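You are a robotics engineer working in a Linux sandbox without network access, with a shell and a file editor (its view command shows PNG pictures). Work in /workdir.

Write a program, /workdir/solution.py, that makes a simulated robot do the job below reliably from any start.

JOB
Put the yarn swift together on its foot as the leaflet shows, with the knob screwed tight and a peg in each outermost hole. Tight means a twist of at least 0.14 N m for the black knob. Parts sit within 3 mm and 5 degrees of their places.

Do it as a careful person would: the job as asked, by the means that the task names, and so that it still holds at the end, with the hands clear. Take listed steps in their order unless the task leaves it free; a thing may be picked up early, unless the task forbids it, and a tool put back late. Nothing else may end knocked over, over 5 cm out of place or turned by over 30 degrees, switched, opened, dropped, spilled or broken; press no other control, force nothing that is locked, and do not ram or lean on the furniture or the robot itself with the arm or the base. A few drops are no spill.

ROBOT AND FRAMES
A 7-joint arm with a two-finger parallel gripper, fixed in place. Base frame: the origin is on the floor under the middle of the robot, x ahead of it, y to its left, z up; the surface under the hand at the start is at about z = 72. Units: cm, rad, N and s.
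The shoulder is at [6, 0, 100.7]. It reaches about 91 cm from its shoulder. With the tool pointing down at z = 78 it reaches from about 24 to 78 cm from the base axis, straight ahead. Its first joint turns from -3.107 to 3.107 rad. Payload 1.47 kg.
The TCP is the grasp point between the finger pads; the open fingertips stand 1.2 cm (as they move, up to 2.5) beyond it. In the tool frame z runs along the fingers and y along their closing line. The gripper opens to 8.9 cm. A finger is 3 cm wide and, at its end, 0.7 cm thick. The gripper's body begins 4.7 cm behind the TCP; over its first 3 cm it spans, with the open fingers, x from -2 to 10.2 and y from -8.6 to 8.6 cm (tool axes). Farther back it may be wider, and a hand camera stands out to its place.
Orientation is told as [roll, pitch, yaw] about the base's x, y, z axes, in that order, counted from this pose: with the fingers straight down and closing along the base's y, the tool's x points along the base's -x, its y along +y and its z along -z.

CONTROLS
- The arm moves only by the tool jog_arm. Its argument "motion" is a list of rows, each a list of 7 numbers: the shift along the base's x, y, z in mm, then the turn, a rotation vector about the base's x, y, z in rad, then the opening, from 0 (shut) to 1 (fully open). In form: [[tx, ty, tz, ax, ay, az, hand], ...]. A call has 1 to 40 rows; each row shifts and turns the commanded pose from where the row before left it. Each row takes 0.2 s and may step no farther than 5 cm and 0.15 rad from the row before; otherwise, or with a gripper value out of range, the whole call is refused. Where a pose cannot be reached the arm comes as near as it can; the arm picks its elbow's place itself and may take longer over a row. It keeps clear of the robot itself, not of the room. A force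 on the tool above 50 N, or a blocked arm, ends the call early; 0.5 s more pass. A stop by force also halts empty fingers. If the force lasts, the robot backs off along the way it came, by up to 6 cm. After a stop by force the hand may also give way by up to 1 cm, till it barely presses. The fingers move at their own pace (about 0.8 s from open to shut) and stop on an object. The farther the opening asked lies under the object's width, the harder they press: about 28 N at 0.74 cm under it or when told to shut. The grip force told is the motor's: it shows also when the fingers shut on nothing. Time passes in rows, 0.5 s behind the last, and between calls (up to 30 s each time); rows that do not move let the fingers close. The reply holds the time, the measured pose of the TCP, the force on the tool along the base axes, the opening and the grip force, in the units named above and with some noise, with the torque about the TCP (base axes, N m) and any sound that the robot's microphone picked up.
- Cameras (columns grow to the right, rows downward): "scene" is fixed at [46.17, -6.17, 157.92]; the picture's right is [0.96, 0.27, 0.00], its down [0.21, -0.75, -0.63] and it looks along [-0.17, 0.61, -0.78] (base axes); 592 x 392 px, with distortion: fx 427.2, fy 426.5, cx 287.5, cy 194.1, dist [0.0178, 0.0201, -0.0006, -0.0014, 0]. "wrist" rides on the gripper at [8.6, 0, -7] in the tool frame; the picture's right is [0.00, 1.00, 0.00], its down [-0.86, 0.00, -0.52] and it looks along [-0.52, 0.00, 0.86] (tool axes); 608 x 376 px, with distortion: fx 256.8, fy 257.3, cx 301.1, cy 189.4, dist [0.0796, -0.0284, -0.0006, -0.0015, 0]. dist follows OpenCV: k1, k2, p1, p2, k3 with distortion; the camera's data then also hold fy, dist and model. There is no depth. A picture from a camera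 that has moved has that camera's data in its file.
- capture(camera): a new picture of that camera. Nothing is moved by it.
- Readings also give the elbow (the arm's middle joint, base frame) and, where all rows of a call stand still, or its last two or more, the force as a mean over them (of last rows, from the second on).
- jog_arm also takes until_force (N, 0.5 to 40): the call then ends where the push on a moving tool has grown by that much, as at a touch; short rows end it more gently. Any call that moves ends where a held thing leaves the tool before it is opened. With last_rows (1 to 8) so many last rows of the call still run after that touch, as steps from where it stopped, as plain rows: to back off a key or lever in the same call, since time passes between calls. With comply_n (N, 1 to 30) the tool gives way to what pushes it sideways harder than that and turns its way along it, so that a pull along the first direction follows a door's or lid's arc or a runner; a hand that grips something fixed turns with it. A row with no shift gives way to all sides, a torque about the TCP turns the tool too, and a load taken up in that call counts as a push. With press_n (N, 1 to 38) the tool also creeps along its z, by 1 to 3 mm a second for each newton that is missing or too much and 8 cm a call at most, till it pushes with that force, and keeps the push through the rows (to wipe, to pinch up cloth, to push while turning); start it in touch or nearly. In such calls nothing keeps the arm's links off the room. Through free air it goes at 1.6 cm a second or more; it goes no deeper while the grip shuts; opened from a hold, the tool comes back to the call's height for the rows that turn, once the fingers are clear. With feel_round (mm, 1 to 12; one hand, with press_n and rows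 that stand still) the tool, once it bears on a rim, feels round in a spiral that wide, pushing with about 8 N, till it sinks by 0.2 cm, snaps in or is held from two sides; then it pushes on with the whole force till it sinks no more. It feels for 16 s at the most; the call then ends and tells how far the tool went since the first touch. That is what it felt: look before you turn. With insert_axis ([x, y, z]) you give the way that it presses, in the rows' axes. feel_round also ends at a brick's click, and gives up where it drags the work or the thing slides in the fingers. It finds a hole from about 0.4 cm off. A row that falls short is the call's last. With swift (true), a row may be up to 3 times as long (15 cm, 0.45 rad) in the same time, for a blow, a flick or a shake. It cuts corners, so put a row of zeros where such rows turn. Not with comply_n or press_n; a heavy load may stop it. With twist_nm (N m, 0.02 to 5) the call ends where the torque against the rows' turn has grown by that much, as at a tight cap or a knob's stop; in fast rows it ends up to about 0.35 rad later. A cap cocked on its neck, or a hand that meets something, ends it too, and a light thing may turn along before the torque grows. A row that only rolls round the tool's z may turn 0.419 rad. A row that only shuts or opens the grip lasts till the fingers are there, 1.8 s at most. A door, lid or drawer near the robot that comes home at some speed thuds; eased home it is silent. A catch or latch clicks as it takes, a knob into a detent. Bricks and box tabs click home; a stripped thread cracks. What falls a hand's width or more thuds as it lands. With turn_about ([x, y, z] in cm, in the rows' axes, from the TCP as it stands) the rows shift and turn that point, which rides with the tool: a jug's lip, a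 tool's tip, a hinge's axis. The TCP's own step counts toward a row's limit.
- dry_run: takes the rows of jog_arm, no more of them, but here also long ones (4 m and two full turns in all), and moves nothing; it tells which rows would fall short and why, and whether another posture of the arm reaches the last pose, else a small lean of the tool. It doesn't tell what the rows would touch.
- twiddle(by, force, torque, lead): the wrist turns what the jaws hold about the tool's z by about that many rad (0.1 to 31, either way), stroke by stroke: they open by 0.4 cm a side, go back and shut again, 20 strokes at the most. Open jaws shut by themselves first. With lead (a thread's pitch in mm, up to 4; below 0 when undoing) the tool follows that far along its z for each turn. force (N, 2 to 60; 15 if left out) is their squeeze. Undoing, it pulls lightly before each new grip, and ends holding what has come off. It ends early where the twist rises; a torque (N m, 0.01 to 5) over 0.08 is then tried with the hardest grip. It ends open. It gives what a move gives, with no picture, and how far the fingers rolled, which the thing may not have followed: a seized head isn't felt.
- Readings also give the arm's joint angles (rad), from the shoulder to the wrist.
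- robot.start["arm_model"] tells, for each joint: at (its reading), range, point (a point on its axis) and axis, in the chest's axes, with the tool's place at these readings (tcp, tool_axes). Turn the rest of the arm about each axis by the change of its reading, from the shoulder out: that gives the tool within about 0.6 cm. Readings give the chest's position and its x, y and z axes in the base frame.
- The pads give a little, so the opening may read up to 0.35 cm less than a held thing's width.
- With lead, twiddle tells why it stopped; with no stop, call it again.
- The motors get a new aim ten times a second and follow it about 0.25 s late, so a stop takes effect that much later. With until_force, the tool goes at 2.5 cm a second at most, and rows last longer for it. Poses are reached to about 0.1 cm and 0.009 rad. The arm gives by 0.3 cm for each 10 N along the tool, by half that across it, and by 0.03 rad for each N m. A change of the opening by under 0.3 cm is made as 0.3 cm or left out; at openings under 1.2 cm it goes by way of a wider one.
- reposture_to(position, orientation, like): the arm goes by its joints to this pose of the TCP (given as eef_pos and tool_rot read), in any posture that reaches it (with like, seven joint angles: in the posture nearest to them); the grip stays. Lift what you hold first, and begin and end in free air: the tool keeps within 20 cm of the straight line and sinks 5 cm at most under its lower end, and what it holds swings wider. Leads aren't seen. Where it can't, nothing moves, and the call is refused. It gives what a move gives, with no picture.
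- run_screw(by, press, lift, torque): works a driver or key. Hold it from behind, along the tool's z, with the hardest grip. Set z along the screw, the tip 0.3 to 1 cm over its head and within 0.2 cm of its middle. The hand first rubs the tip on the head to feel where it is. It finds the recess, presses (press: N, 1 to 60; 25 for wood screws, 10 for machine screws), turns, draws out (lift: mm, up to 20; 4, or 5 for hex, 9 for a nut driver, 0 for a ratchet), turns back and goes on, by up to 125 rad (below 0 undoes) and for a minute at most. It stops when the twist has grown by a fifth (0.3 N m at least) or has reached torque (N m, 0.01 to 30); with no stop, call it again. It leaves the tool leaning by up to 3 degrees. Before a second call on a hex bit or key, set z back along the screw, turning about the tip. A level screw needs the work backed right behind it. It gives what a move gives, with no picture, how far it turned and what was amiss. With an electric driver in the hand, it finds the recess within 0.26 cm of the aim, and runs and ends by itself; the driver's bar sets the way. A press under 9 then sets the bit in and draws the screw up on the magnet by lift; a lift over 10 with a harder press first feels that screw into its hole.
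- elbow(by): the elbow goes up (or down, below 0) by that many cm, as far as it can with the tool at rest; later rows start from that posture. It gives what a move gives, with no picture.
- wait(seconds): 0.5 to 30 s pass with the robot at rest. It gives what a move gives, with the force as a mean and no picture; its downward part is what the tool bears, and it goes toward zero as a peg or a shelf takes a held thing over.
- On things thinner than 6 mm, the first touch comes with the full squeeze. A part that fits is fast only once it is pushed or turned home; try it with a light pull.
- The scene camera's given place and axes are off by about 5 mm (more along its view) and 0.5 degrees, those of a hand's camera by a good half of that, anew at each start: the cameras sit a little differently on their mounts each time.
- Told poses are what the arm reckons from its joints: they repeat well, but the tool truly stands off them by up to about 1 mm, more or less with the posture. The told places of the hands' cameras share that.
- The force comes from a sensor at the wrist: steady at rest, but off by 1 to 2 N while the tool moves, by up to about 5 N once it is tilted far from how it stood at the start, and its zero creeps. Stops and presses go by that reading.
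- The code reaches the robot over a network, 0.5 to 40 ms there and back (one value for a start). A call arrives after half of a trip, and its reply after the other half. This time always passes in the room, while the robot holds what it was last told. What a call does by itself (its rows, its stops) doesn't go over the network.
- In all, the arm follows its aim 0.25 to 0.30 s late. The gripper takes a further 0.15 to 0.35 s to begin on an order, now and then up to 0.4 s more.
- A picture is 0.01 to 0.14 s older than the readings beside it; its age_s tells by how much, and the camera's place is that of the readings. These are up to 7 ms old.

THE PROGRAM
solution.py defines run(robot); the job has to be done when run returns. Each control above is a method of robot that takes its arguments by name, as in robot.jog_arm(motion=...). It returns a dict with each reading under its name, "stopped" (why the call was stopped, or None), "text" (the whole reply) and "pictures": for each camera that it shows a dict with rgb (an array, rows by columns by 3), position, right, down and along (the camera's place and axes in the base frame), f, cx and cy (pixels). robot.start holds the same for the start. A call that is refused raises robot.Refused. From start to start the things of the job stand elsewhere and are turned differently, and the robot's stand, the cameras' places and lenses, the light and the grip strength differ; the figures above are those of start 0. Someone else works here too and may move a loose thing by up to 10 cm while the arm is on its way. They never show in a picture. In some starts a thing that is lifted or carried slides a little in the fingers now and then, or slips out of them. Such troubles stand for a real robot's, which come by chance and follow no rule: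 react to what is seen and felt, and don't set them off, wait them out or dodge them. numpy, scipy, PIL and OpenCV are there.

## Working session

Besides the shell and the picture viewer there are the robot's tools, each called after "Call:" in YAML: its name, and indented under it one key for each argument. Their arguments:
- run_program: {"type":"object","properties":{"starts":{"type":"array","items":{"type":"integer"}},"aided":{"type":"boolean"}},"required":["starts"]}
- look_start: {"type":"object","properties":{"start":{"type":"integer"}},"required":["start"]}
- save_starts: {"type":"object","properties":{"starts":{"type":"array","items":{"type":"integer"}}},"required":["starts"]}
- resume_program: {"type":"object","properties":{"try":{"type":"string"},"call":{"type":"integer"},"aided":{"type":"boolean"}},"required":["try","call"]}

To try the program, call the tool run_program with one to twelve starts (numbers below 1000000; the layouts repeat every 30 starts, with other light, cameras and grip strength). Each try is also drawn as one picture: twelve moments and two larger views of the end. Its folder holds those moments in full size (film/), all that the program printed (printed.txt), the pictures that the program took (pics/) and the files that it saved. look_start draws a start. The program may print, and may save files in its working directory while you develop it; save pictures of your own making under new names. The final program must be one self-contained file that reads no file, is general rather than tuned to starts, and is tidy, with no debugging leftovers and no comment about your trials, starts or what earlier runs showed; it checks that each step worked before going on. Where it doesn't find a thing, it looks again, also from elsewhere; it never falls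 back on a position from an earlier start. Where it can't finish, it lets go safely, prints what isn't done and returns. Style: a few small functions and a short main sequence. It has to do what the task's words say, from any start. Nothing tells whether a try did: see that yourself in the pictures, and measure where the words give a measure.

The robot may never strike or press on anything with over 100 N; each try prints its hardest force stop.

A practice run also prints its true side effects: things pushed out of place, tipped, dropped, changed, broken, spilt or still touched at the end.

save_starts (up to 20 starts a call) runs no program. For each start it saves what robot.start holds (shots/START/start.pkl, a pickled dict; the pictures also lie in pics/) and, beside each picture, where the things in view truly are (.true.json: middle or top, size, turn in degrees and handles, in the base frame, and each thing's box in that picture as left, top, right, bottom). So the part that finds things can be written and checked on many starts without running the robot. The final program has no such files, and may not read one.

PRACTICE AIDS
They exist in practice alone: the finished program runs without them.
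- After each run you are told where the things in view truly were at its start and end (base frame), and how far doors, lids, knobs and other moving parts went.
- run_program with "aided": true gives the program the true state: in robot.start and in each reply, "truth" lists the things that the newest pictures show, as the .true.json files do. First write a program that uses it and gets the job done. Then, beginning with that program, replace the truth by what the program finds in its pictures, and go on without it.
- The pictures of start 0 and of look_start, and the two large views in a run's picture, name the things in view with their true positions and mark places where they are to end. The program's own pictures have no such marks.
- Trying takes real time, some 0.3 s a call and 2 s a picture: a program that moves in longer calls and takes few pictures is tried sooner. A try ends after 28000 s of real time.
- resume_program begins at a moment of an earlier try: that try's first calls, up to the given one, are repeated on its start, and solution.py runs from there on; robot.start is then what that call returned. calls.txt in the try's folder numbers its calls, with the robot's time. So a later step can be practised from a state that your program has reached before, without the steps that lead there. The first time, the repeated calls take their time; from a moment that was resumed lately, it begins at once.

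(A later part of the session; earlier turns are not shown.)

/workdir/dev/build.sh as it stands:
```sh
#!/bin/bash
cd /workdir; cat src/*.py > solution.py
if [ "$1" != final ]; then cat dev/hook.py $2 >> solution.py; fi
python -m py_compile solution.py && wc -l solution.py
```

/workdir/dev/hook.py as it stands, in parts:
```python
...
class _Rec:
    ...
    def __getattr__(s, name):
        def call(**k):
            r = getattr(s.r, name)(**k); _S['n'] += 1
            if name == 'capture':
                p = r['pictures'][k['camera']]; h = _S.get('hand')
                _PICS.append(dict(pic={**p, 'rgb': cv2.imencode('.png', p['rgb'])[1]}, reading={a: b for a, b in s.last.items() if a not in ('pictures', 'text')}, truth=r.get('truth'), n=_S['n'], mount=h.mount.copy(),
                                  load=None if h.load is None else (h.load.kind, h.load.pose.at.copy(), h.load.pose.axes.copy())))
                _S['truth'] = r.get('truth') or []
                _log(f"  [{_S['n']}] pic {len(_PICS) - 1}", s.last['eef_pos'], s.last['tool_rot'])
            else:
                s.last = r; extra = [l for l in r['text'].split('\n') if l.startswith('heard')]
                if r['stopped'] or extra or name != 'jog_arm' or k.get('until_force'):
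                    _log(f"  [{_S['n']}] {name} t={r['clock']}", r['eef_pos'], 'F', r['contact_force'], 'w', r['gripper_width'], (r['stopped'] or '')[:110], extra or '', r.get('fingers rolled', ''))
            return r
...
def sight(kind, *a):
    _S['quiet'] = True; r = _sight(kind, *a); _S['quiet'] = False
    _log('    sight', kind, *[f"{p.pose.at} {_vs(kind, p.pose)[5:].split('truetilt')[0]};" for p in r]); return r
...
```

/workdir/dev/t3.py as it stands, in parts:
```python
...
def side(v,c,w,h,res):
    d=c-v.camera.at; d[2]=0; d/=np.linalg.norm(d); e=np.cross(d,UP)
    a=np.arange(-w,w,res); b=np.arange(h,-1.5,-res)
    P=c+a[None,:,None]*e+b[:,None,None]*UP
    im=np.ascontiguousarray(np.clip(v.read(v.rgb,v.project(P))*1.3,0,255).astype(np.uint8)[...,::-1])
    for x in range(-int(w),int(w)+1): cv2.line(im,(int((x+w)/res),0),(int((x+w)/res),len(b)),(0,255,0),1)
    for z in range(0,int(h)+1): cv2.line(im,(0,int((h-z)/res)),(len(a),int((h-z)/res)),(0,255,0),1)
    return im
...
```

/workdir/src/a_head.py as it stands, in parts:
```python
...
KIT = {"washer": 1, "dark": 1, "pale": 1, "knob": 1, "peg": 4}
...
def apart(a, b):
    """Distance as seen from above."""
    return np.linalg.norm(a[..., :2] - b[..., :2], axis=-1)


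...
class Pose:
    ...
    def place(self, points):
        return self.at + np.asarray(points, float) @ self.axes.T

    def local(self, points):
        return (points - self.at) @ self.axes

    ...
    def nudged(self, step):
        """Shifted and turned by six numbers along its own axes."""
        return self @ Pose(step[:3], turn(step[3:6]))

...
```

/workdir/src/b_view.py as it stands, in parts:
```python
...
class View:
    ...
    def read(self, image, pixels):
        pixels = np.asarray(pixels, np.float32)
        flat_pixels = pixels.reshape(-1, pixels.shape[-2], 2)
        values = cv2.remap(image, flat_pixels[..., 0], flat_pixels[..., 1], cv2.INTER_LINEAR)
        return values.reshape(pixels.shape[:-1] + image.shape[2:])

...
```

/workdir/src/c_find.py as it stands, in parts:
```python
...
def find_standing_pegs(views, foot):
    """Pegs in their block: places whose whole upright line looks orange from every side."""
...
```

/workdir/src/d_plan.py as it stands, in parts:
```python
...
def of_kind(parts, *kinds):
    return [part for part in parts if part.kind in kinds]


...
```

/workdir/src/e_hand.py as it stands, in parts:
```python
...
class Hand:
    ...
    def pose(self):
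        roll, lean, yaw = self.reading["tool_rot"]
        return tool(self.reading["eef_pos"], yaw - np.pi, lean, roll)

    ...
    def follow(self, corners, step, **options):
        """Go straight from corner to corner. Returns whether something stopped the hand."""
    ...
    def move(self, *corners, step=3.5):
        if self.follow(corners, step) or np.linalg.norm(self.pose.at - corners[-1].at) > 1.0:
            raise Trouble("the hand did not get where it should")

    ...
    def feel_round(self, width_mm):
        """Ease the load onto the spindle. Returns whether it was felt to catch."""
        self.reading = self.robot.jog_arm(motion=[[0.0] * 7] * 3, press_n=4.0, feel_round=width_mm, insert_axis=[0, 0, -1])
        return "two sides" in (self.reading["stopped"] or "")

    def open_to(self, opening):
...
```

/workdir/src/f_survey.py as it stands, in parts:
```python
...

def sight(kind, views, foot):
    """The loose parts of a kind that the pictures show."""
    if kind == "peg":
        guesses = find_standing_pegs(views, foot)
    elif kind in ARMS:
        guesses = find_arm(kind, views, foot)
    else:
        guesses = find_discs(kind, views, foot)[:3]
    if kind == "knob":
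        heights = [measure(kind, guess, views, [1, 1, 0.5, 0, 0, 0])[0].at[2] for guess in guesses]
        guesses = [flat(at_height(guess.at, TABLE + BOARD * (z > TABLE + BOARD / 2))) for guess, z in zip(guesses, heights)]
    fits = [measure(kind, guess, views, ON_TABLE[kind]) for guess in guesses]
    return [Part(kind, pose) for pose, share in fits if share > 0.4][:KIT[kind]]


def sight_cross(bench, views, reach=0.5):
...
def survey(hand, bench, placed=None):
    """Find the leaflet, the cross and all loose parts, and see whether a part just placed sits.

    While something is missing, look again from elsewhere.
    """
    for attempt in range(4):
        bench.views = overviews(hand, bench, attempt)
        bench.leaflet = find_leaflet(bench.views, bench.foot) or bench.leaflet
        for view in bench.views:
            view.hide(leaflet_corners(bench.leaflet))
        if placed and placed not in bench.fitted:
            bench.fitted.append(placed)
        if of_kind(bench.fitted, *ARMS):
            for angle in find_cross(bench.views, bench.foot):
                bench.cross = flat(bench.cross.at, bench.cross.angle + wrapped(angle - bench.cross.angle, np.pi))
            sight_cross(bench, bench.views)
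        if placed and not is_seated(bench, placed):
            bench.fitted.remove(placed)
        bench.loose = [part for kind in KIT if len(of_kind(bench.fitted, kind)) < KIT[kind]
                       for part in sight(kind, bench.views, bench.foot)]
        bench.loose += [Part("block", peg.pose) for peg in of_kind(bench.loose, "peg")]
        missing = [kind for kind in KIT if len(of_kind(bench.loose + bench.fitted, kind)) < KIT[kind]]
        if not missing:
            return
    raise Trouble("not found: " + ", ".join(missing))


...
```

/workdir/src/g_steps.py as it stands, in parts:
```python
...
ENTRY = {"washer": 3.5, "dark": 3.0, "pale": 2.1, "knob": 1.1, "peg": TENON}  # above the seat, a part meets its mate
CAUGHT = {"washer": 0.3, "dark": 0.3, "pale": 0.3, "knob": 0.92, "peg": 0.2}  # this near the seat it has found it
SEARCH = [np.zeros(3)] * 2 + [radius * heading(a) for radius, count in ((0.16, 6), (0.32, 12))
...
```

View /workdir/runs/024_start9/film.png

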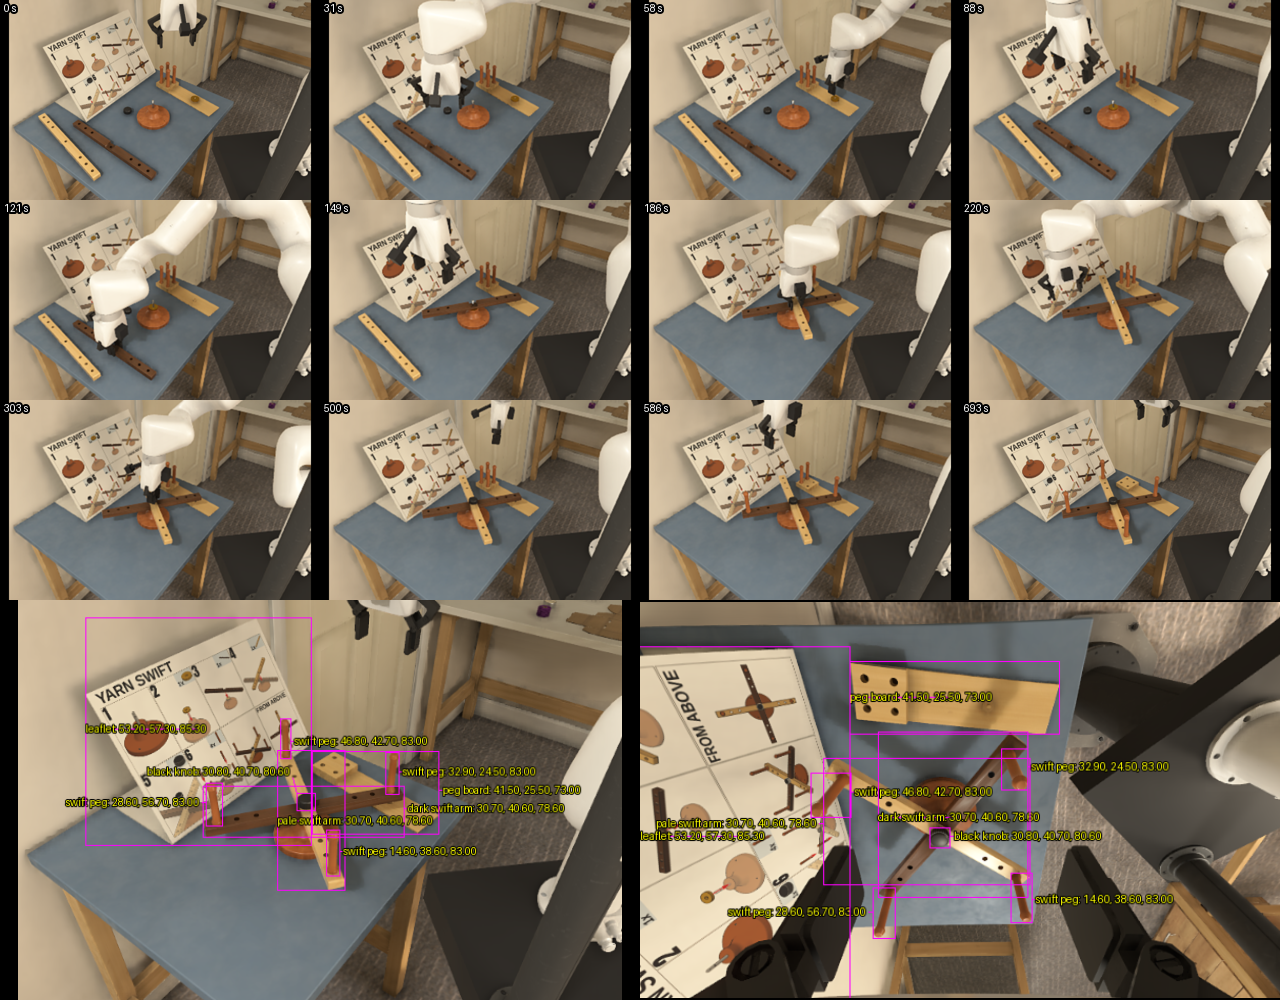

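```bash
cd /workdir && sed -n '/^pick knob/,$p' runs/024_start9/log.txt | grep -v ' pic ' | cut -c1-190
```

```text
pick knob
    measure knob [35.15 50.15 72.  ] ang 0.0 tilt 0.0 moved [0.06 0.01 0.  ] share 0.62 views 2 | err [-0.05  0.05  0.  ] truetilt 0
    measure knob [35.15 50.21 72.  ] ang 0.0 tilt 0.0 moved [-0.    0.07  0.  ] share 0.90 views 1 | err [-0.05  0.11  0.  ] truetilt 0
  [100] jog_arm t=230.3 [35.1, 50.2, 75.1] F [-0.1, 0.2, 0.1] w 4.61   
insert
    measure knob [30.65 40.66 82.18] ang -122.4 tilt 0.2 moved [-0.    0.03 -0.01] share 0.93 views 1 | err [-0.06  0.06 -0.02] truetilt 1
    measure foot [30.72 40.72 72.  ] ang 0.0 tilt 0.0 moved [0.04 0.03 0.  ] share 0.54 views 1 
    measure cross [30.7  40.67 77.75] ang 97.4 tilt 0.5 moved [-0.03 -0.05  0.05] share 0.57 views 1 | err [-0.01  0.06  0.05] truetilt 0
  [109] jog_arm t=244.1 [30.7, 40.61, 83.45] F [0.0, 0.1, 0.2] w 3.07 stopped in row 7: the force on the tool changed by as much as was asked; the commanded pose now lies on the ro  
    measure knob [31.09 40.72 82.18] ang -122.6 tilt 0.8 moved [ 0.05  0.07 -0.01] share 0.90 views 1 | err [-0.01  0.11 -0.02] truetilt 1
    measure foot [30.76 40.74 72.  ] ang 0.0 tilt 0.0 moved [0.08 0.05 0.  ] share 0.55 views 1 
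    measure cross [30.73 40.69 77.75] ang 97.5 tilt 0.4 moved [-0.03 -0.05  0.05] share 0.59 views 1 | err [0.03 0.08 0.05] truetilt 0
  [117] jog_arm t=269.2 [30.7, 40.53, 83.81] F [0.8, 1.2, -0.8] w 3.07 stopped in row 6: the force on the tool changed by as much as was asked; the commanded pose now lies on the ro  
    measure knob [30.91 40.46 82.05] ang -122.6 tilt 0.2 moved [ 0.04  0.06 -0.01] share 0.87 views 1 | err [ 0.02  0.06 -0.05] truetilt 1
    measure foot [30.75 40.74 72.  ] ang 0.0 tilt 0.0 moved [0.07 0.05 0.  ] share 0.54 views 1 
    measure cross [30.72 40.68 77.75] ang 97.4 tilt 0.5 moved [-0.04 -0.06  0.05] share 0.61 views 1 | err [0.01 0.07 0.05] truetilt 0
  [125] jog_arm t=294.5 [30.49, 40.39, 83.93] F [0.0, 0.2, 0.1] w 3.04 stopped in row 5: the force on the tool changed by as much as was asked; the commanded pose now lies on the ro  
  [126] jog_arm t=302.6 [30.66, 40.5, 83.5] F [0.2, 1.1, 0.8] w 3.04 stopped in row 3: it sank and bears again, or is held from two sides; the commanded pose is now the measured o  
    let_go knob [30.77 40.72 80.36] F [0.2, 1.1, 0.8]
tighten
  [130] twiddle t=362.3 [30.73, 40.67, 83.24] F [0.1, 0.5, -0.3] w 4.56   14.992
  [131] twiddle t=426.4 [30.72, 40.63, 82.96] F [0.1, 0.6, -0.2] w 4.56   14.992
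  [132] twiddle t=473.9 [30.69, 40.64, 82.8] F [-0.2, 0.7, -0.2] w 4.64 the twist at the wrist rose to the torque asked for  7.697
survey knob
    find_cross [98.]
    measure foot [30.68 40.68 72.  ] ang 0.0 tilt 0.0 moved [ 0.   -0.01  0.  ] share 0.58 views 3 
    measure cross [30.69 40.63 77.72] ang 97.5 tilt 0.0 moved [ 0.   -0.05  0.02] share 0.82 views 3 | err [-0.01  0.03  0.02] truetilt 0
    measure knob [30.7  40.66 79.68] ang -122.5 tilt 0.1 moved [0.01 0.03 0.07] share 0.96 views 3 | err [-0.1  -0.04  0.08] truetilt 0
    is_seated True
    sight peg [50.04 34.61 72.5 ]  [-0.06  0.01  0.  ] ; [47.05 32.27 72.5 ]  [-0.05 -0.03  0.  ] ; [52.36 31.61 72.5 ]  [-0.04  0.01  0.  ] ; [49.37 29.24 72.5 ]  [-0.03 -0.06  0.  ] ;
pick peg
    measure peg [49.4  29.29 72.5 ] ang 0.0 tilt 0.0 moved [0.03 0.05 0.  ] share 0.79 views 2 | err [ 0.   -0.01  0.  ] truetilt 0
    measure peg [49.38 29.27 72.5 ] ang 0.0 tilt 0.0 moved [-0.02 -0.01  0.  ] share 0.91 views 1 | err [-0.02 -0.03  0.  ] truetilt 0
  [146] jog_arm t=508.0 [49.43, 29.19, 82.64] F [-0.1, 0.4, -0.1] w 2.75   
insert
    measure peg [28.48 56.77 82.02] ang -112.6 tilt 0.3 moved [-0.08  0.08 -0.02] share 0.94 views 1 | err [0.01 0.07 0.02] truetilt 1
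    measure foot [30.68 40.77 72.  ] ang 0.0 tilt 0.0 moved [-0.01  0.08  0.  ] share 0.64 views 1 
    measure cross [30.65 40.74 77.77] ang 97.4 tilt 0.4 moved [-0.03 -0.03  0.07] share 0.71 views 1 | err [-0.05  0.13  0.07] truetilt 0
  [155] jog_arm t=524.6 [28.58, 56.56, 88.3] F [0.1, 0.5, -0.2] w 1.73   
    let_go peg [28.6  56.77 78.14] F [0.1, 0.5, -0.2]
survey peg
    find_cross [98.]
    measure foot [30.68 40.68 72.  ] ang 0.0 tilt 0.0 moved [ 0.   -0.01  0.  ] share 0.58 views 3 
    measure cross [30.68 40.63 77.72] ang 97.4 tilt 0.1 moved [ 0.   -0.05  0.02] share 0.79 views 3 | err [-0.01  0.03  0.02] truetilt 0
    measure peg [28.59 56.69 77.97] ang -112.6 tilt 0.4 moved [-0.01 -0.   -0.03] share 0.96 views 3 | err [-0.05  0.   -0.03] truetilt 0
    is_seated True
    sight peg [50.04 34.61 72.5 ]  [-0.06  0.01  0.  ] ; [52.35 31.61 72.5 ]  [-0.05  0.01  0.  ] ; [47.05 32.26 72.5 ]  [-0.05 -0.04  0.  ] ; [28.49 56.68 72.5 ]  [-0.11 -0.02 -5.5 ] ;
pick peg
    measure peg [47.07 32.29 72.5 ] ang 0.0 tilt 0.0 moved [0.03 0.03 0.  ] share 0.99 views 2 | err [-0.03 -0.01  0.  ] truetilt 0
    measure peg [47.06 32.29 72.5 ] ang 0.0 tilt 0.0 moved [-0.01  0.    0.  ] share 0.80 views 1 | err [-0.04 -0.01  0.  ] truetilt 0
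  [170] jog_arm t=558.6 [47.05, 32.26, 82.6] F [-0.3, 0.5, 0.0] w 2.75   
insert
    measure peg [32.83 24.62 82.04] ang -132.8 tilt 0.5 moved [ 0.02  0.02 -0.  ] share 0.93 views 1 | err [-0.01  0.11  0.04] truetilt 0
    measure foot [30.8  40.61 72.  ] ang 0.0 tilt 0.0 moved [ 0.11 -0.08  0.  ] share 0.53 views 1 
    measure cross [30.75 40.61 77.73] ang 97.3 tilt 0.1 moved [-0.04 -0.    0.03] share 0.75 views 1 | err [0.05 0.01 0.03] truetilt 0
  [179] jog_arm t=573.9 [32.79, 24.48, 88.08] F [-0.4, 0.5, 0.0] w 1.73   
    let_go peg [32.77 24.56 77.97] F [-0.4, 0.5, 0.0]
survey peg
    find_cross [98.]
    measure foot [30.69 40.67 72.  ] ang 0.0 tilt 0.0 moved [ 0.01 -0.02  0.  ] share 0.58 views 3 
    measure cross [30.69 40.64 77.74] ang 97.5 tilt 0.0 moved [ 0.   -0.04  0.04] share 0.76 views 3 | err [-0.01  0.04  0.04] truetilt 0
    measure peg [32.81 24.56 78.1 ] ang -132.5 tilt 0.2 moved [-0.   -0.01  0.06] share 0.96 views 3 | err [-0.09  0.08  0.1 ] truetilt 0
    is_seated True
    sight peg [50.05 34.61 72.5 ]  [-0.05  0.01  0.  ] ; [52.36 31.6  72.5 ]  [-0.04  0.    0.  ] ; [28.56 56.7  72.5 ]  [-0.04  0.   -5.5 ] ; [32.77 24.46 72.5 ]  [-0.13 -0.04 -5.5 ] ;
pick peg
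    measure peg [50.07 34.62 72.5 ] ang 0.0 tilt 0.0 moved [0.02 0.01 0.  ] share 0.90 views 2 | err [-0.03  0.02  0.  ] truetilt 0
    measure peg [50.08 34.63 72.5 ] ang 0.0 tilt 0.0 moved [0.01 0.01 0.  ] share 0.79 views 1 | err [-0.02  0.03  0.  ] truetilt 0
  [194] jog_arm t=610.9 [50.09, 34.57, 82.6] F [-0.3, 0.7, 0.1] w 2.8   
insert
    measure peg [14.52 38.64 81.93] ang -102.3 tilt 0.7 moved [-0.08  0.03 -0.03] share 0.94 views 1 | err [-0.03  0.04 -0.07] truetilt 1
    measure foot [30.56 40.75 72.  ] ang 0.0 tilt 0.0 moved [-0.12  0.06  0.  ] share 0.57 views 1 
    measure cross [30.6  40.72 77.76] ang 97.6 tilt 0.3 moved [ 0.04 -0.02  0.06] share 0.67 views 1 | err [-0.09  0.13  0.06] truetilt 0
  [203] jog_arm t=627.8 [14.63, 38.48, 88.3] F [-0.1, 0.6, 0.0] w 1.73   
    let_go peg [14.58 38.61 78.16] F [-0.1, 0.6, 0.0]
survey peg
    find_cross [98.]
    measure foot [30.7  40.67 72.  ] ang 0.0 tilt 0.0 moved [ 0.02 -0.02  0.  ] share 0.57 views 3 
    measure cross [30.7  40.63 77.73] ang 97.4 tilt 0.2 moved [ 0.   -0.04  0.03] share 0.74 views 3 | err [0.   0.03 0.03] truetilt 0
    measure peg [14.65 38.58 78.03] ang -102.6 tilt 0.4 moved [0.01 0.03 0.06] share 0.99 views 3 | err [ 0.01 -0.01  0.03] truetilt 0
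    is_seated True
    sight peg [52.38 31.62 72.5 ]  [-0.02  0.02  0.  ] ; [28.51 56.57 72.5 ]  [-0.09 -0.13 -5.5 ] ; [32.72 24.5  72.5 ]  [-0.18 -0.   -5.5 ] ;
pick peg
    measure peg [52.42 31.66 72.5 ] ang 0.0 tilt 0.0 moved [0.04 0.04 0.  ] share 0.99 views 2 | err [0.02 0.06 0.  ] truetilt 0
    measure peg [52.41 31.66 72.5 ] ang 0.0 tilt 0.0 moved [-0.01  0.    0.  ] share 1.00 views 1 | err [0.01 0.06 0.  ] truetilt 0
  [218] jog_arm t=661.3 [52.47, 31.69, 82.61] F [0.0, 0.7, 0.0] w 2.75   
insert
    measure peg [46.72 42.69 82.05] ang -132.6 tilt 0.6 moved [-0.02  0.03 -0.03] share 0.92 views 1 | err [-0.09  0.04 -0.05] truetilt 0
    measure foot [30.77 40.7  72.  ] ang 0.0 tilt 0.0 moved [0.09 0.   0.  ] share 0.37 views 1 
    measure cross [30.76 40.66 77.74] ang 97.4 tilt 0.5 moved [-0.01 -0.03  0.04] share 0.72 views 1 | err [0.05 0.06 0.04] truetilt 0
  [227] jog_arm t=676.4 [46.77, 42.67, 88.39] F [-0.2, 0.8, 0.0] w 1.73   
    let_go peg [46.74 42.72 78.25] F [-0.2, 0.8, 0.0]
survey peg
    find_cross [98.]
    measure foot [30.69 40.68 72.  ] ang 0.0 tilt 0.0 moved [ 0.01 -0.01  0.  ] share 0.57 views 3 
    measure cross [30.69 40.63 77.71] ang 97.4 tilt 0.1 moved [ 0.01 -0.05  0.01] share 0.71 views 3 | err [-0.01  0.03  0.01] truetilt 0
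    measure peg [46.74 42.69 78.01] ang -132.6 tilt 0.1 moved [-0.02 -0.03 -0.01] share 0.97 views 3 | err [-0.07 -0.01  0.01] truetilt 0
    is_seated True
PRINT done
real 519 cpu 32 calls 235 pics 67
```

```bash
cd /workdir && cat > dev/ed.py <<'EOF'
def sub(f, a, b):
    f = '/workdir/src/' + f if not f.startswith('dev') else '/workdir/' + f
    import glob; f = glob.glob(f + '*')[0]
    s = open(f).read(); assert s.count(a) == 1, (f, a, s.count(a)); open(f, 'w').write(s.replace(a, b))
EOF
cd dev && python - <<'EOF'
from ed import sub
sub('e_', '''        """Ease the load onto the spindle. Returns whether it was felt to catch."""
        self.reading = self.robot.jog_arm(motion=[[0.0] * 7] * 3, press_n=4.0, feel_round=width_mm, insert_axis=[0, 0, -1])
        return "two sides" in (self.reading["stopped"] or "")
''', '''        """Ease the load over an edge of the spindle."""
        self.reading = self.robot.jog_arm(motion=[[0.0] * 7] * 3, press_n=4.0, feel_round=width_mm, insert_axis=[0, 0, -1])

    def is_held(self):
        """Whether the load resists a small push to either side."""
        rest = self.pose
        held = all(self.follow([rest.nudged(np.array([0, side, 0, 0, 0, 0]))] * 2, 0.1, until_force=2.5) for side in (0.4, -0.4))
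        self.move(rest)
        return held
''')
sub('g_', '''        if kind == "knob":
            return hand.feel_round(3.0)
        if height < CAUGHT[kind] or height > ENTRY[kind] - 0.5 or kind == "peg":
            break
        hand.feel_round(1.5)
    return seat.local(hand.held.at)[2] < CAUGHT[kind]
''', '''        if kind == "knob" and height < ENTRY[kind] + 0.2:
            if hand.is_held():
                return True
            hand.feel_round(3.0)
        elif height < CAUGHT[kind] or height > ENTRY[kind] - 0.5 or kind == "peg":
            return height < CAUGHT[kind]
        else:
            hand.feel_round(1.5)
    return False
''')
sub('g_', '"knob": 0.92, "peg": 0.2}', '"knob": 0.92, "peg": 0.4}')
sub('f_', '''def sight(kind, views, foot):
    """The loose parts of a kind that the pictures show."""
    if kind == "peg":
        guesses = find_standing_pegs(views, foot)
''', '''def sight(kind, bench):
    """The loose parts of a kind that the last overviews show."""
    views, foot, fitted = bench.views, bench.foot, of_kind(bench.fitted, kind)
    if kind == "peg":
        guesses = [guess for guess in find_standing_pegs(views, foot)
                   if all(apart(guess.at, bench.cross.place(peg.pose.at)) > 1.5 for peg in fitted)]
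''')
sub('f_', "if share > 0.4][:KIT[kind]]", "if share > 0.4][:KIT[kind] - len(fitted)]")
sub('f_', "sight(kind, bench.views, bench.foot)]", "sight(kind, bench)]")
sub('dev/hook.py', "or k.get('until_force'):", "or k.get('until_force') or k.get('press_n'):")
sub('dev/hook.py', "r.get('fingers rolled', ''))", "r.get('fingers rolled', ''), r.get('the tool went since the first touch', ''))")
sub('dev/hook.py', "(r['stopped'] or '')[:110]", "(r['stopped'] or '').replace('the force on the tool changed by as much as was asked', 'TOUCH').split('; the commanded')[0][:110]")
EOF
cd .. && dev/build.sh dev
```

```text
1170 solution.py
```

Call:
run_program:
  starts: [0,1,2,3,4,5,6,7,8,10,11,12]
  aided: true

```text
start 0: the program ran to its end; ended at 710 s after 222 calls; force stops 0; side effects: none; picture: runs/025_start0/film.png
truly, at the start (base frame, cm): brass washer middle [39.5, 27.6, 73.4], turned -49.0 degrees; dark swift arm middle [20.6, 54.2, 72.9], turned -18.0 degrees; pale swift arm middle [19.4, 80.5, 72.9], turned -40.0 degrees; swift peg middle [53.5, 37.2, 77.5], turned -49.0 degrees; swift peg middle [51.0, 40.1, 77.5], turned -49.0 degrees; swift peg middle [50.6, 34.7, 77.5], turned -49.0 degrees; swift peg middle [48.1, 37.6, 77.5], turned -49.0 degrees; black knob middle [24.1, 33.7, 73.0], turned 82.0 degrees; peg board middle [42.9, 30.5, 73.0], turned -49.0 degrees
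truly, at the end (base frame, cm): dark swift arm middle [30.7, 47.7, 78.6], turned -76.0 degrees; pale swift arm middle [30.8, 47.8, 78.6], turned 14.0 degrees; swift peg middle [15.0, 43.8, 83.0], turned 55.0 degrees; swift peg middle [46.5, 51.6, 83.0], turned -35.0 degrees; swift peg middle [35.0, 32.4, 72.9], turned 84.0 degrees; swift peg middle [34.6, 32.0, 83.0], turned -46.0 degrees; black knob middle [30.8, 47.7, 80.6], turned 28.0 degrees; peg board middle [42.9, 30.5, 73.0], turned -49.0 degrees; leaflet middle [53.8, 63.0, 85.3], turned -43.0 degrees; light switch rocker middle [67.6, 64.7, 119.3], turned to 7.0 degrees (shut -7.0, open 7.0)
truly, parts that move: light switch rocker turns from -7 (shut) to 7 (open) degrees: 7 at the start, 7 to 7 on the way, 7 at the end
done

start 1: the program ran to its end; ended at 665 s after 218 calls; force stops 0; side effects: none; picture: runs/025_start1/film.png
truly, at the start (base frame, cm): brass washer middle [50.3, 30.5, 73.4], turned -45.0 degrees; dark swift arm middle [28.9, 68.6, 72.9], turned -46.0 degrees; pale swift arm middle [27.6, 78.0, 72.9], turned -47.0 degrees; swift peg middle [63.6, 41.1, 77.5], turned -45.0 degrees; swift peg middle [60.9, 43.8, 77.5], turned -45.0 degrees; swift peg middle [60.9, 38.4, 77.5], turned -45.0 degrees; swift peg middle [58.2, 41.1, 77.5], turned -45.0 degrees; black knob middle [45.2, 42.7, 73.0], turned 135.0 degrees
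truly, at the end (base frame, cm): dark swift arm middle [41.4, 51.3, 78.6], turned -4.0 degrees; pale swift arm middle [41.4, 51.3, 78.6], turned -96.0 degrees; swift peg middle [63.6, 41.1, 77.5], turned -45.0 degrees; swift peg middle [60.9, 43.8, 77.5], turned -45.0 degrees; swift peg middle [55.9, 47.7, 72.9], turned -38.0 degrees; swift peg middle [41.2, 67.8, 83.6], turned -69.0 degrees; black knob middle [41.4, 51.3, 80.6], turned 49.0 degrees; peg board middle [53.4, 33.7, 73.0], turned -45.0 degrees; leaflet middle [64.4, 67.2, 85.3], turned -45.0 degrees; light switch rocker middle [78.2, 68.3, 119.3], turned to 7.0 degrees (shut -7.0, open 7.0)
truly, parts that move: light switch rocker turns from -7 (shut) to 7 (open) degrees: 7 at the start, 7 to 7 on the way, 7 at the end
Not done: not found: peg

start 2: the program ran to its end; ended at 661 s after 253 calls; force stops 0; side effects: none; picture: runs/025_start2/film.png
truly, at the start (base frame, cm): brass washer middle [48.3, 31.1, 73.4], turned -51.0 degrees; dark swift arm middle [22.7, 63.1, 72.9], turned -48.0 degrees; pale swift arm middle [19.6, 71.3, 72.9], turned -47.0 degrees; swift peg middle [62.5, 40.3, 77.5], turned -51.0 degrees; swift peg middle [60.1, 43.2, 77.5], turned -51.0 degrees; swift peg middle [59.6, 37.9, 77.5], turned -51.0 degrees; swift peg middle [57.2, 40.8, 77.5], turned -51.0 degrees; black knob middle [38.1, 60.8, 73.0], turned 179.0 degrees
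truly, at the end (base frame, cm): dark swift arm middle [37.9, 47.7, 78.6], turned 23.0 degrees; pale swift arm middle [37.9, 47.7, 78.6], turned -66.0 degrees; swift peg middle [23.1, 41.2, 83.0], turned 55.0 degrees; swift peg middle [52.7, 54.4, 83.0], turned -37.0 degrees; swift peg middle [31.3, 61.8, 83.6], turned -46.0 degrees; swift peg middle [44.1, 32.8, 83.0], turned -48.0 degrees; black knob middle [37.8, 47.7, 80.6], turned -158.0 degrees; peg board middle [51.7, 33.9, 73.0], turned -51.0 degrees; leaflet middle [60.0, 63.3, 85.3], turned -42.0 degrees; light switch rocker middle [74.6, 64.7, 119.3], turned to 7.0 degrees (shut -7.0, open 7.0)
truly, parts that move: light switch rocker turns from -7 (shut) to 7 (open) degrees: 7 at the start, 7 to 7 on the way, 7 at the end
done

start 3: the program ran to its end; ended at 662 s after 237 calls; force stops 0; side effects: sw peg2 on the floor; sw peg3 on the floor; picture: runs/025_start3/film.png
truly, at the start (base frame, cm): brass washer middle [56.1, 21.0, 73.4], turned -35.0 degrees; dark swift arm middle [41.2, 59.3, 72.9], turned -46.0 degrees; pale swift arm middle [30.3, 60.2, 72.9], turned -45.0 degrees; swift peg middle [67.5, 33.6, 77.5], turned -35.0 degrees; swift peg middle [64.4, 35.9, 77.5], turned -35.0 degrees; swift peg middle [65.3, 30.6, 77.5], turned -35.0 degrees; swift peg middle [62.2, 32.8, 77.5], turned -35.0 degrees; black knob middle [33.6, 36.2, 73.0], turned -106.0 degrees
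truly, at the end (base frame, cm): dark swift arm middle [48.5, 37.1, 78.6], turned -55.0 degrees; pale swift arm middle [48.5, 37.1, 78.6], turned 37.0 degrees; swift peg middle [61.7, 46.5, 83.0], turned 44.0 degrees; swift peg middle [35.2, 27.0, 83.4], turned 66.0 degrees; black knob middle [48.4, 37.1, 80.6], turned -56.0 degrees; peg board middle [58.7, 24.6, 73.0], turned -35.0 degrees; leaflet middle [72.1, 52.7, 85.3], turned -45.0 degrees
the knob has moved; looking again
done

start 4: the program ran to its end; ended at 643 s after 219 calls; force stops 0; side effects: none; picture: runs/025_start4/film.png
truly, at the start (base frame, cm): brass washer middle [42.9, 26.5, 73.4], turned -28.0 degrees; dark swift arm middle [27.5, 59.5, 72.9], turned -47.0 degrees; pale swift arm middle [21.4, 64.9, 72.9], turned -46.0 degrees; swift peg middle [52.4, 40.6, 77.5], turned -28.0 degrees; swift peg middle [49.1, 42.4, 77.5], turned -28.0 degrees; swift peg middle [50.7, 37.2, 77.5], turned -28.0 degrees; swift peg middle [47.3, 39.0, 77.5], turned -28.0 degrees; black knob middle [21.5, 33.9, 73.0], turned 177.0 degrees
truly, at the end (base frame, cm): dark swift arm middle [37.9, 40.6, 78.6], turned 38.0 degrees; pale swift arm middle [37.9, 40.6, 78.6], turned -51.0 degrees; swift peg middle [25.2, 30.5, 83.0], turned 41.0 degrees; swift peg middle [50.5, 50.7, 83.0], turned -19.0 degrees; swift peg middle [47.8, 27.9, 83.0], turned -40.0 degrees; swift peg middle [27.9, 53.4, 83.0], turned 21.0 degrees; black knob middle [37.8, 40.7, 80.6], turned 98.0 degrees; peg board middle [45.0, 30.5, 73.0], turned -28.0 degrees; leaflet middle [60.0, 56.5, 85.3], turned -42.0 degrees; light switch rocker middle [74.6, 57.7, 119.3], turned to 7.0 degrees (shut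 -7.0, open 7.0)
truly, parts that move: light switch rocker turns from -7 (shut) to 7 (open) degrees: 7 at the start, 7 to 7 on the way, 7 at the end
done

start 5: the program ran to its end; ended at 664 s after 223 calls; force stops 0; side effects: none; picture: runs/025_start5/film.png
truly, at the start (base frame, cm): brass washer middle [50.0, 30.3, 73.4], turned -52.0 degrees; dark swift arm middle [30.5, 63.8, 72.9], turned -48.0 degrees; pale swift arm middle [29.6, 73.3, 72.9], turned -46.0 degrees; swift peg middle [64.4, 39.3, 77.5], turned -52.0 degrees; swift peg middle [62.1, 42.3, 77.5], turned -52.0 degrees; swift peg middle [61.5, 36.9, 77.5], turned -52.0 degrees; swift peg middle [59.1, 39.9, 77.5], turned -52.0 degrees; black knob middle [29.7, 52.1, 73.0], turned -130.0 degrees
truly, at the end (base frame, cm): dark swift arm middle [44.9, 47.7, 78.6], turned 8.0 degrees; pale swift arm middle [44.9, 47.8, 78.6], turned -82.0 degrees; swift peg middle [60.9, 50.1, 83.0], turned -44.0 degrees; swift peg middle [28.8, 45.5, 83.0], turned 57.0 degrees; swift peg middle [42.6, 63.8, 83.0], turned -94.0 degrees; swift peg middle [47.1, 31.6, 83.0], turned -54.0 degrees; black knob middle [44.9, 47.7, 80.6], turned -163.0 degrees; peg board middle [53.5, 33.1, 73.0], turned -52.0 degrees; leaflet middle [67.8, 63.5, 85.3], turned -45.0 degrees; light switch rocker middle [81.7, 64.7, 119.3], turned to 7.0 degrees (shut -7.0, open 7.0)
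truly, parts that move: light switch rocker turns from -7 (shut) to 7 (open) degrees: 7 at the start, 7 to 7 on the way, 7 at the end
done

start 6: the program ran to its end; ended at 771 s after 268 calls; force stops 0; side effects: sw peg1 on the floor; sw peg2 on the floor; picture: runs/025_start6/film.png
truly, at the start (base frame, cm): brass washer middle [47.7, 22.3, 73.4], turned -36.0 degrees; dark swift arm middle [25.3, 56.4, 72.9], turned -45.0 degrees; pale swift arm middle [23.8, 64.3, 72.9], turned -42.0 degrees; swift peg middle [59.2, 34.9, 77.5], turned -36.0 degrees; swift peg middle [56.1, 37.1, 77.5], turned -36.0 degrees; swift peg middle [56.9, 31.8, 77.5], turned -36.0 degrees; swift peg middle [53.9, 34.0, 77.5], turned -36.0 degrees; black knob middle [39.5, 31.2, 73.0], turned -159.0 degrees; peg board middle [50.3, 26.0, 73.0], turned -36.0 degrees; leaflet middle [60.3, 56.5, 85.3], turned -42.0 degrees
truly, at the end (base frame, cm): dark swift arm middle [37.9, 40.7, 78.6], turned -163.0 degrees; pale swift arm middle [37.8, 40.7, 78.6], turned 107.0 degrees; swift peg middle [40.8, 70.7, 72.9], turned 139.0 degrees; swift peg middle [28.7, 27.1, 72.9], turned -2.0 degrees; black knob middle [37.8, 40.7, 80.6], turned 179.0 degrees; peg board middle [50.3, 25.9, 73.0], turned -36.0 degrees; leaflet middle [60.3, 56.5, 85.3], turned -42.0 degrees
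a part slipped out of the fingers; looking again
Not done: not found: peg

start 7: the program ran to its end; ended at 668 s after 232 calls; force stops 0; side effects: none; picture: runs/025_start7/film.png
truly, at the start (base frame, cm): brass washer middle [39.5, 20.6, 73.4], turned -54.0 degrees; dark swift arm middle [23.5, 54.1, 72.9], turned -47.0 degrees; pale swift arm middle [16.8, 62.4, 72.9], turned -47.0 degrees; swift peg middle [54.3, 29.0, 77.5], turned -54.0 degrees; swift peg middle [52.1, 32.1, 77.5], turned -54.0 degrees; swift peg middle [51.2, 26.7, 77.5], turned -54.0 degrees; swift peg middle [49.0, 29.8, 77.5], turned -54.0 degrees; black knob middle [21.3, 35.2, 73.0], turned 165.0 degrees
truly, at the end (base frame, cm): dark swift arm middle [34.3, 37.1, 78.6], turned 31.0 degrees; pale swift arm middle [34.3, 37.1, 78.6], turned -58.0 degrees; swift peg middle [26.0, 51.1, 83.0], turned 58.0 degrees; swift peg middle [42.6, 23.3, 83.0], turned -51.0 degrees; swift peg middle [48.1, 45.6, 83.0], turned 7.0 degrees; swift peg middle [20.5, 28.6, 83.0], turned -23.0 degrees; black knob middle [34.3, 37.1, 80.6], turned 96.0 degrees; peg board middle [43.1, 23.3, 73.0], turned -54.0 degrees; leaflet middle [57.3, 52.9, 85.3], turned -46.0 degrees
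done

start 8: the program ran to its end; ended at 615 s after 223 calls; force stops 0; side effects: none; picture: runs/025_start8/film.png
truly, at the start (base frame, cm): brass washer middle [50.9, 26.5, 73.4], turned -47.0 degrees; dark swift arm middle [32.3, 43.2, 72.9], turned -156.0 degrees; pale swift arm middle [22.2, 63.7, 72.9], turned -44.0 degrees; swift peg middle [64.5, 36.7, 77.5], turned -47.0 degrees; swift peg middle [61.9, 39.5, 77.5], turned -47.0 degrees; swift peg middle [61.7, 34.1, 77.5], turned -47.0 degrees; swift peg middle [59.1, 36.9, 77.5], turned -47.0 degrees; black knob middle [46.3, 18.4, 73.4], turned -5.0 degrees
truly, at the end (base frame, cm): dark swift arm middle [41.3, 44.2, 78.6], turned -10.0 degrees; pale swift arm middle [41.4, 44.2, 78.6], turned -99.0 degrees; swift peg middle [64.5, 36.7, 77.5], turned -47.0 degrees; swift peg middle [61.9, 39.5, 77.5], turned -47.0 degrees; swift peg middle [47.6, 28.8, 73.1], turned -10.0 degrees; swift peg middle [36.3, 59.0, 72.9], turned 119.0 degrees; black knob middle [41.4, 44.2, 80.6], turned 29.0 degrees; peg board middle [54.2, 29.6, 73.0], turned -47.0 degrees; leaflet middle [62.4, 59.7, 85.3], turned -48.0 degrees
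Not done: not found: peg

start 10: the program ran to its end; ended at 509 s after 266 calls; force stops 0; side effects: none; picture: runs/025_start10/film.png
truly, at the start (base frame, cm): brass washer middle [58.9, 16.4, 73.4], turned -42.0 degrees; dark swift arm middle [36.4, 55.1, 72.9], turned -43.0 degrees; pale swift arm middle [29.4, 60.1, 72.9], turned -53.0 degrees; swift peg middle [71.6, 27.6, 77.5], turned -42.0 degrees; swift peg middle [68.8, 30.2, 77.5], turned -42.0 degrees; swift peg middle [69.1, 24.8, 77.5], turned -42.0 degrees; swift peg middle [66.3, 27.4, 77.5], turned -42.0 degrees; black knob middle [54.9, 44.6, 73.0], turned 6.0 degrees; peg board middle [61.9, 19.8, 73.0], turned -42.0 degrees; leaflet middle [70.9, 53.4, 85.3], turned -47.0 degrees
truly, at the end (base frame, cm): brass washer middle [48.5, 37.1, 77.5], turned 9.0 degrees; dark swift arm middle [48.4, 37.2, 78.8], turned 15.0 degrees; pale swift arm middle [30.3, 43.2, 76.1], turned -75.0 degrees; swift peg middle [71.6, 27.6, 77.5], turned -42.0 degrees; swift peg middle [68.8, 30.2, 77.5], turned -42.0 degrees; swift peg middle [69.1, 24.8, 77.5], turned -42.0 degrees; swift peg middle [66.3, 27.4, 77.5], turned -42.0 degrees; black knob middle [38.5, 26.1, 73.0], turned 6.0 degrees; peg board middle [61.9, 19.8, 73.0], turned -42.0 degrees; leaflet middle [70.9, 53.4, 85.3], turned -47.0 degrees
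the pale does not find its seat; looking again
Not done: not found: pale

start 11: the program ran to its end; ended at 622 s after 315 calls; force stops 0; side effects: none; picture: runs/025_start11/film.png
truly, at the start (base frame, cm): brass washer middle [39.2, 28.6, 73.4], turned -46.0 degrees; dark swift arm middle [21.6, 65.2, 72.9], turned -46.0 degrees; pale swift arm middle [18.8, 71.3, 72.9], turned -47.0 degrees; swift peg middle [52.8, 38.9, 77.5], turned -46.0 degrees; swift peg middle [50.1, 41.6, 77.5], turned -46.0 degrees; swift peg middle [50.0, 36.3, 77.5], turned -46.0 degrees; swift peg middle [47.4, 39.0, 77.5], turned -46.0 degrees; black knob middle [27.8, 58.4, 73.0], turned -156.0 degrees
truly, at the end (base frame, cm): brass washer middle [34.3, 44.2, 77.5], turned -26.0 degrees; dark swift arm middle [34.3, 44.3, 78.8], turned 44.0 degrees; pale swift arm middle [17.6, 40.5, 75.1], turned -44.0 degrees; swift peg middle [52.8, 38.9, 77.5], turned -46.0 degrees; swift peg middle [50.1, 41.6, 77.5], turned -46.0 degrees; swift peg middle [50.0, 36.3, 77.5], turned -46.0 degrees; swift peg middle [47.4, 39.0, 77.5], turned -46.0 degrees; black knob middle [27.8, 58.4, 73.0], turned -156.0 degrees; peg board middle [42.5, 31.7, 73.0], turned -46.0 degrees; leaflet middle [57.1, 59.2, 85.3], turned -45.0 degrees; light switch rocker middle [71.1, 61.2, 119.3], turned to 7.0 degrees (shut -7.0, open 7.0)
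truly, parts that move: light switch rocker turns from -7 (shut) to 7 (open) degrees: 7 at the start, 7 to 7 on the way, 7 at the end
the pale does not find its seat; looking again
Not done: not found: pale

start 12: the program ran to its end; ended at 633 s after 213 calls; force stops 0; side effects: none; picture: runs/025_start12/film.png
truly, at the start (base frame, cm): brass washer middle [44.4, 31.4, 73.4], turned -56.0 degrees; dark swift arm middle [27.9, 68.3, 72.9], turned -46.0 degrees; pale swift arm middle [29.6, 80.0, 72.9], turned 130.0 degrees; swift peg middle [59.5, 39.2, 77.5], turned -56.0 degrees; swift peg middle [57.4, 42.3, 77.5], turned -56.0 degrees; swift peg middle [56.4, 37.1, 77.5], turned -56.0 degrees; swift peg middle [54.2, 40.2, 77.5], turned -56.0 degrees; black knob middle [49.0, 34.4, 73.4], turned 39.0 degrees
truly, at the end (base frame, cm): dark swift arm middle [37.8, 47.8, 78.6], turned 11.0 degrees; pale swift arm middle [37.8, 47.8, 78.6], turned 103.0 degrees; swift peg middle [59.5, 39.2, 77.5], turned -56.0 degrees; swift peg middle [57.4, 42.3, 77.5], turned -56.0 degrees; swift peg middle [27.6, 60.2, 72.9], turned 131.0 degrees; swift peg middle [39.9, 31.3, 83.7], turned 2.0 degrees; black knob middle [37.8, 47.7, 80.6], turned 75.0 degrees; peg board middle [48.1, 33.9, 73.0], turned -56.0 degrees; leaflet middle [59.5, 60.6, 85.3], turned -46.0 degrees; light switch rocker middle [74.6, 64.7, 119.3], turned to 7.0 degrees (shut -7.0, open 7.0)
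truly, parts that move: light switch rocker turns from -7 (shut) to 7 (open) degrees: 7 at the start, 7 to 7 on the way, 7 at the end
Not done: not found: peg
```

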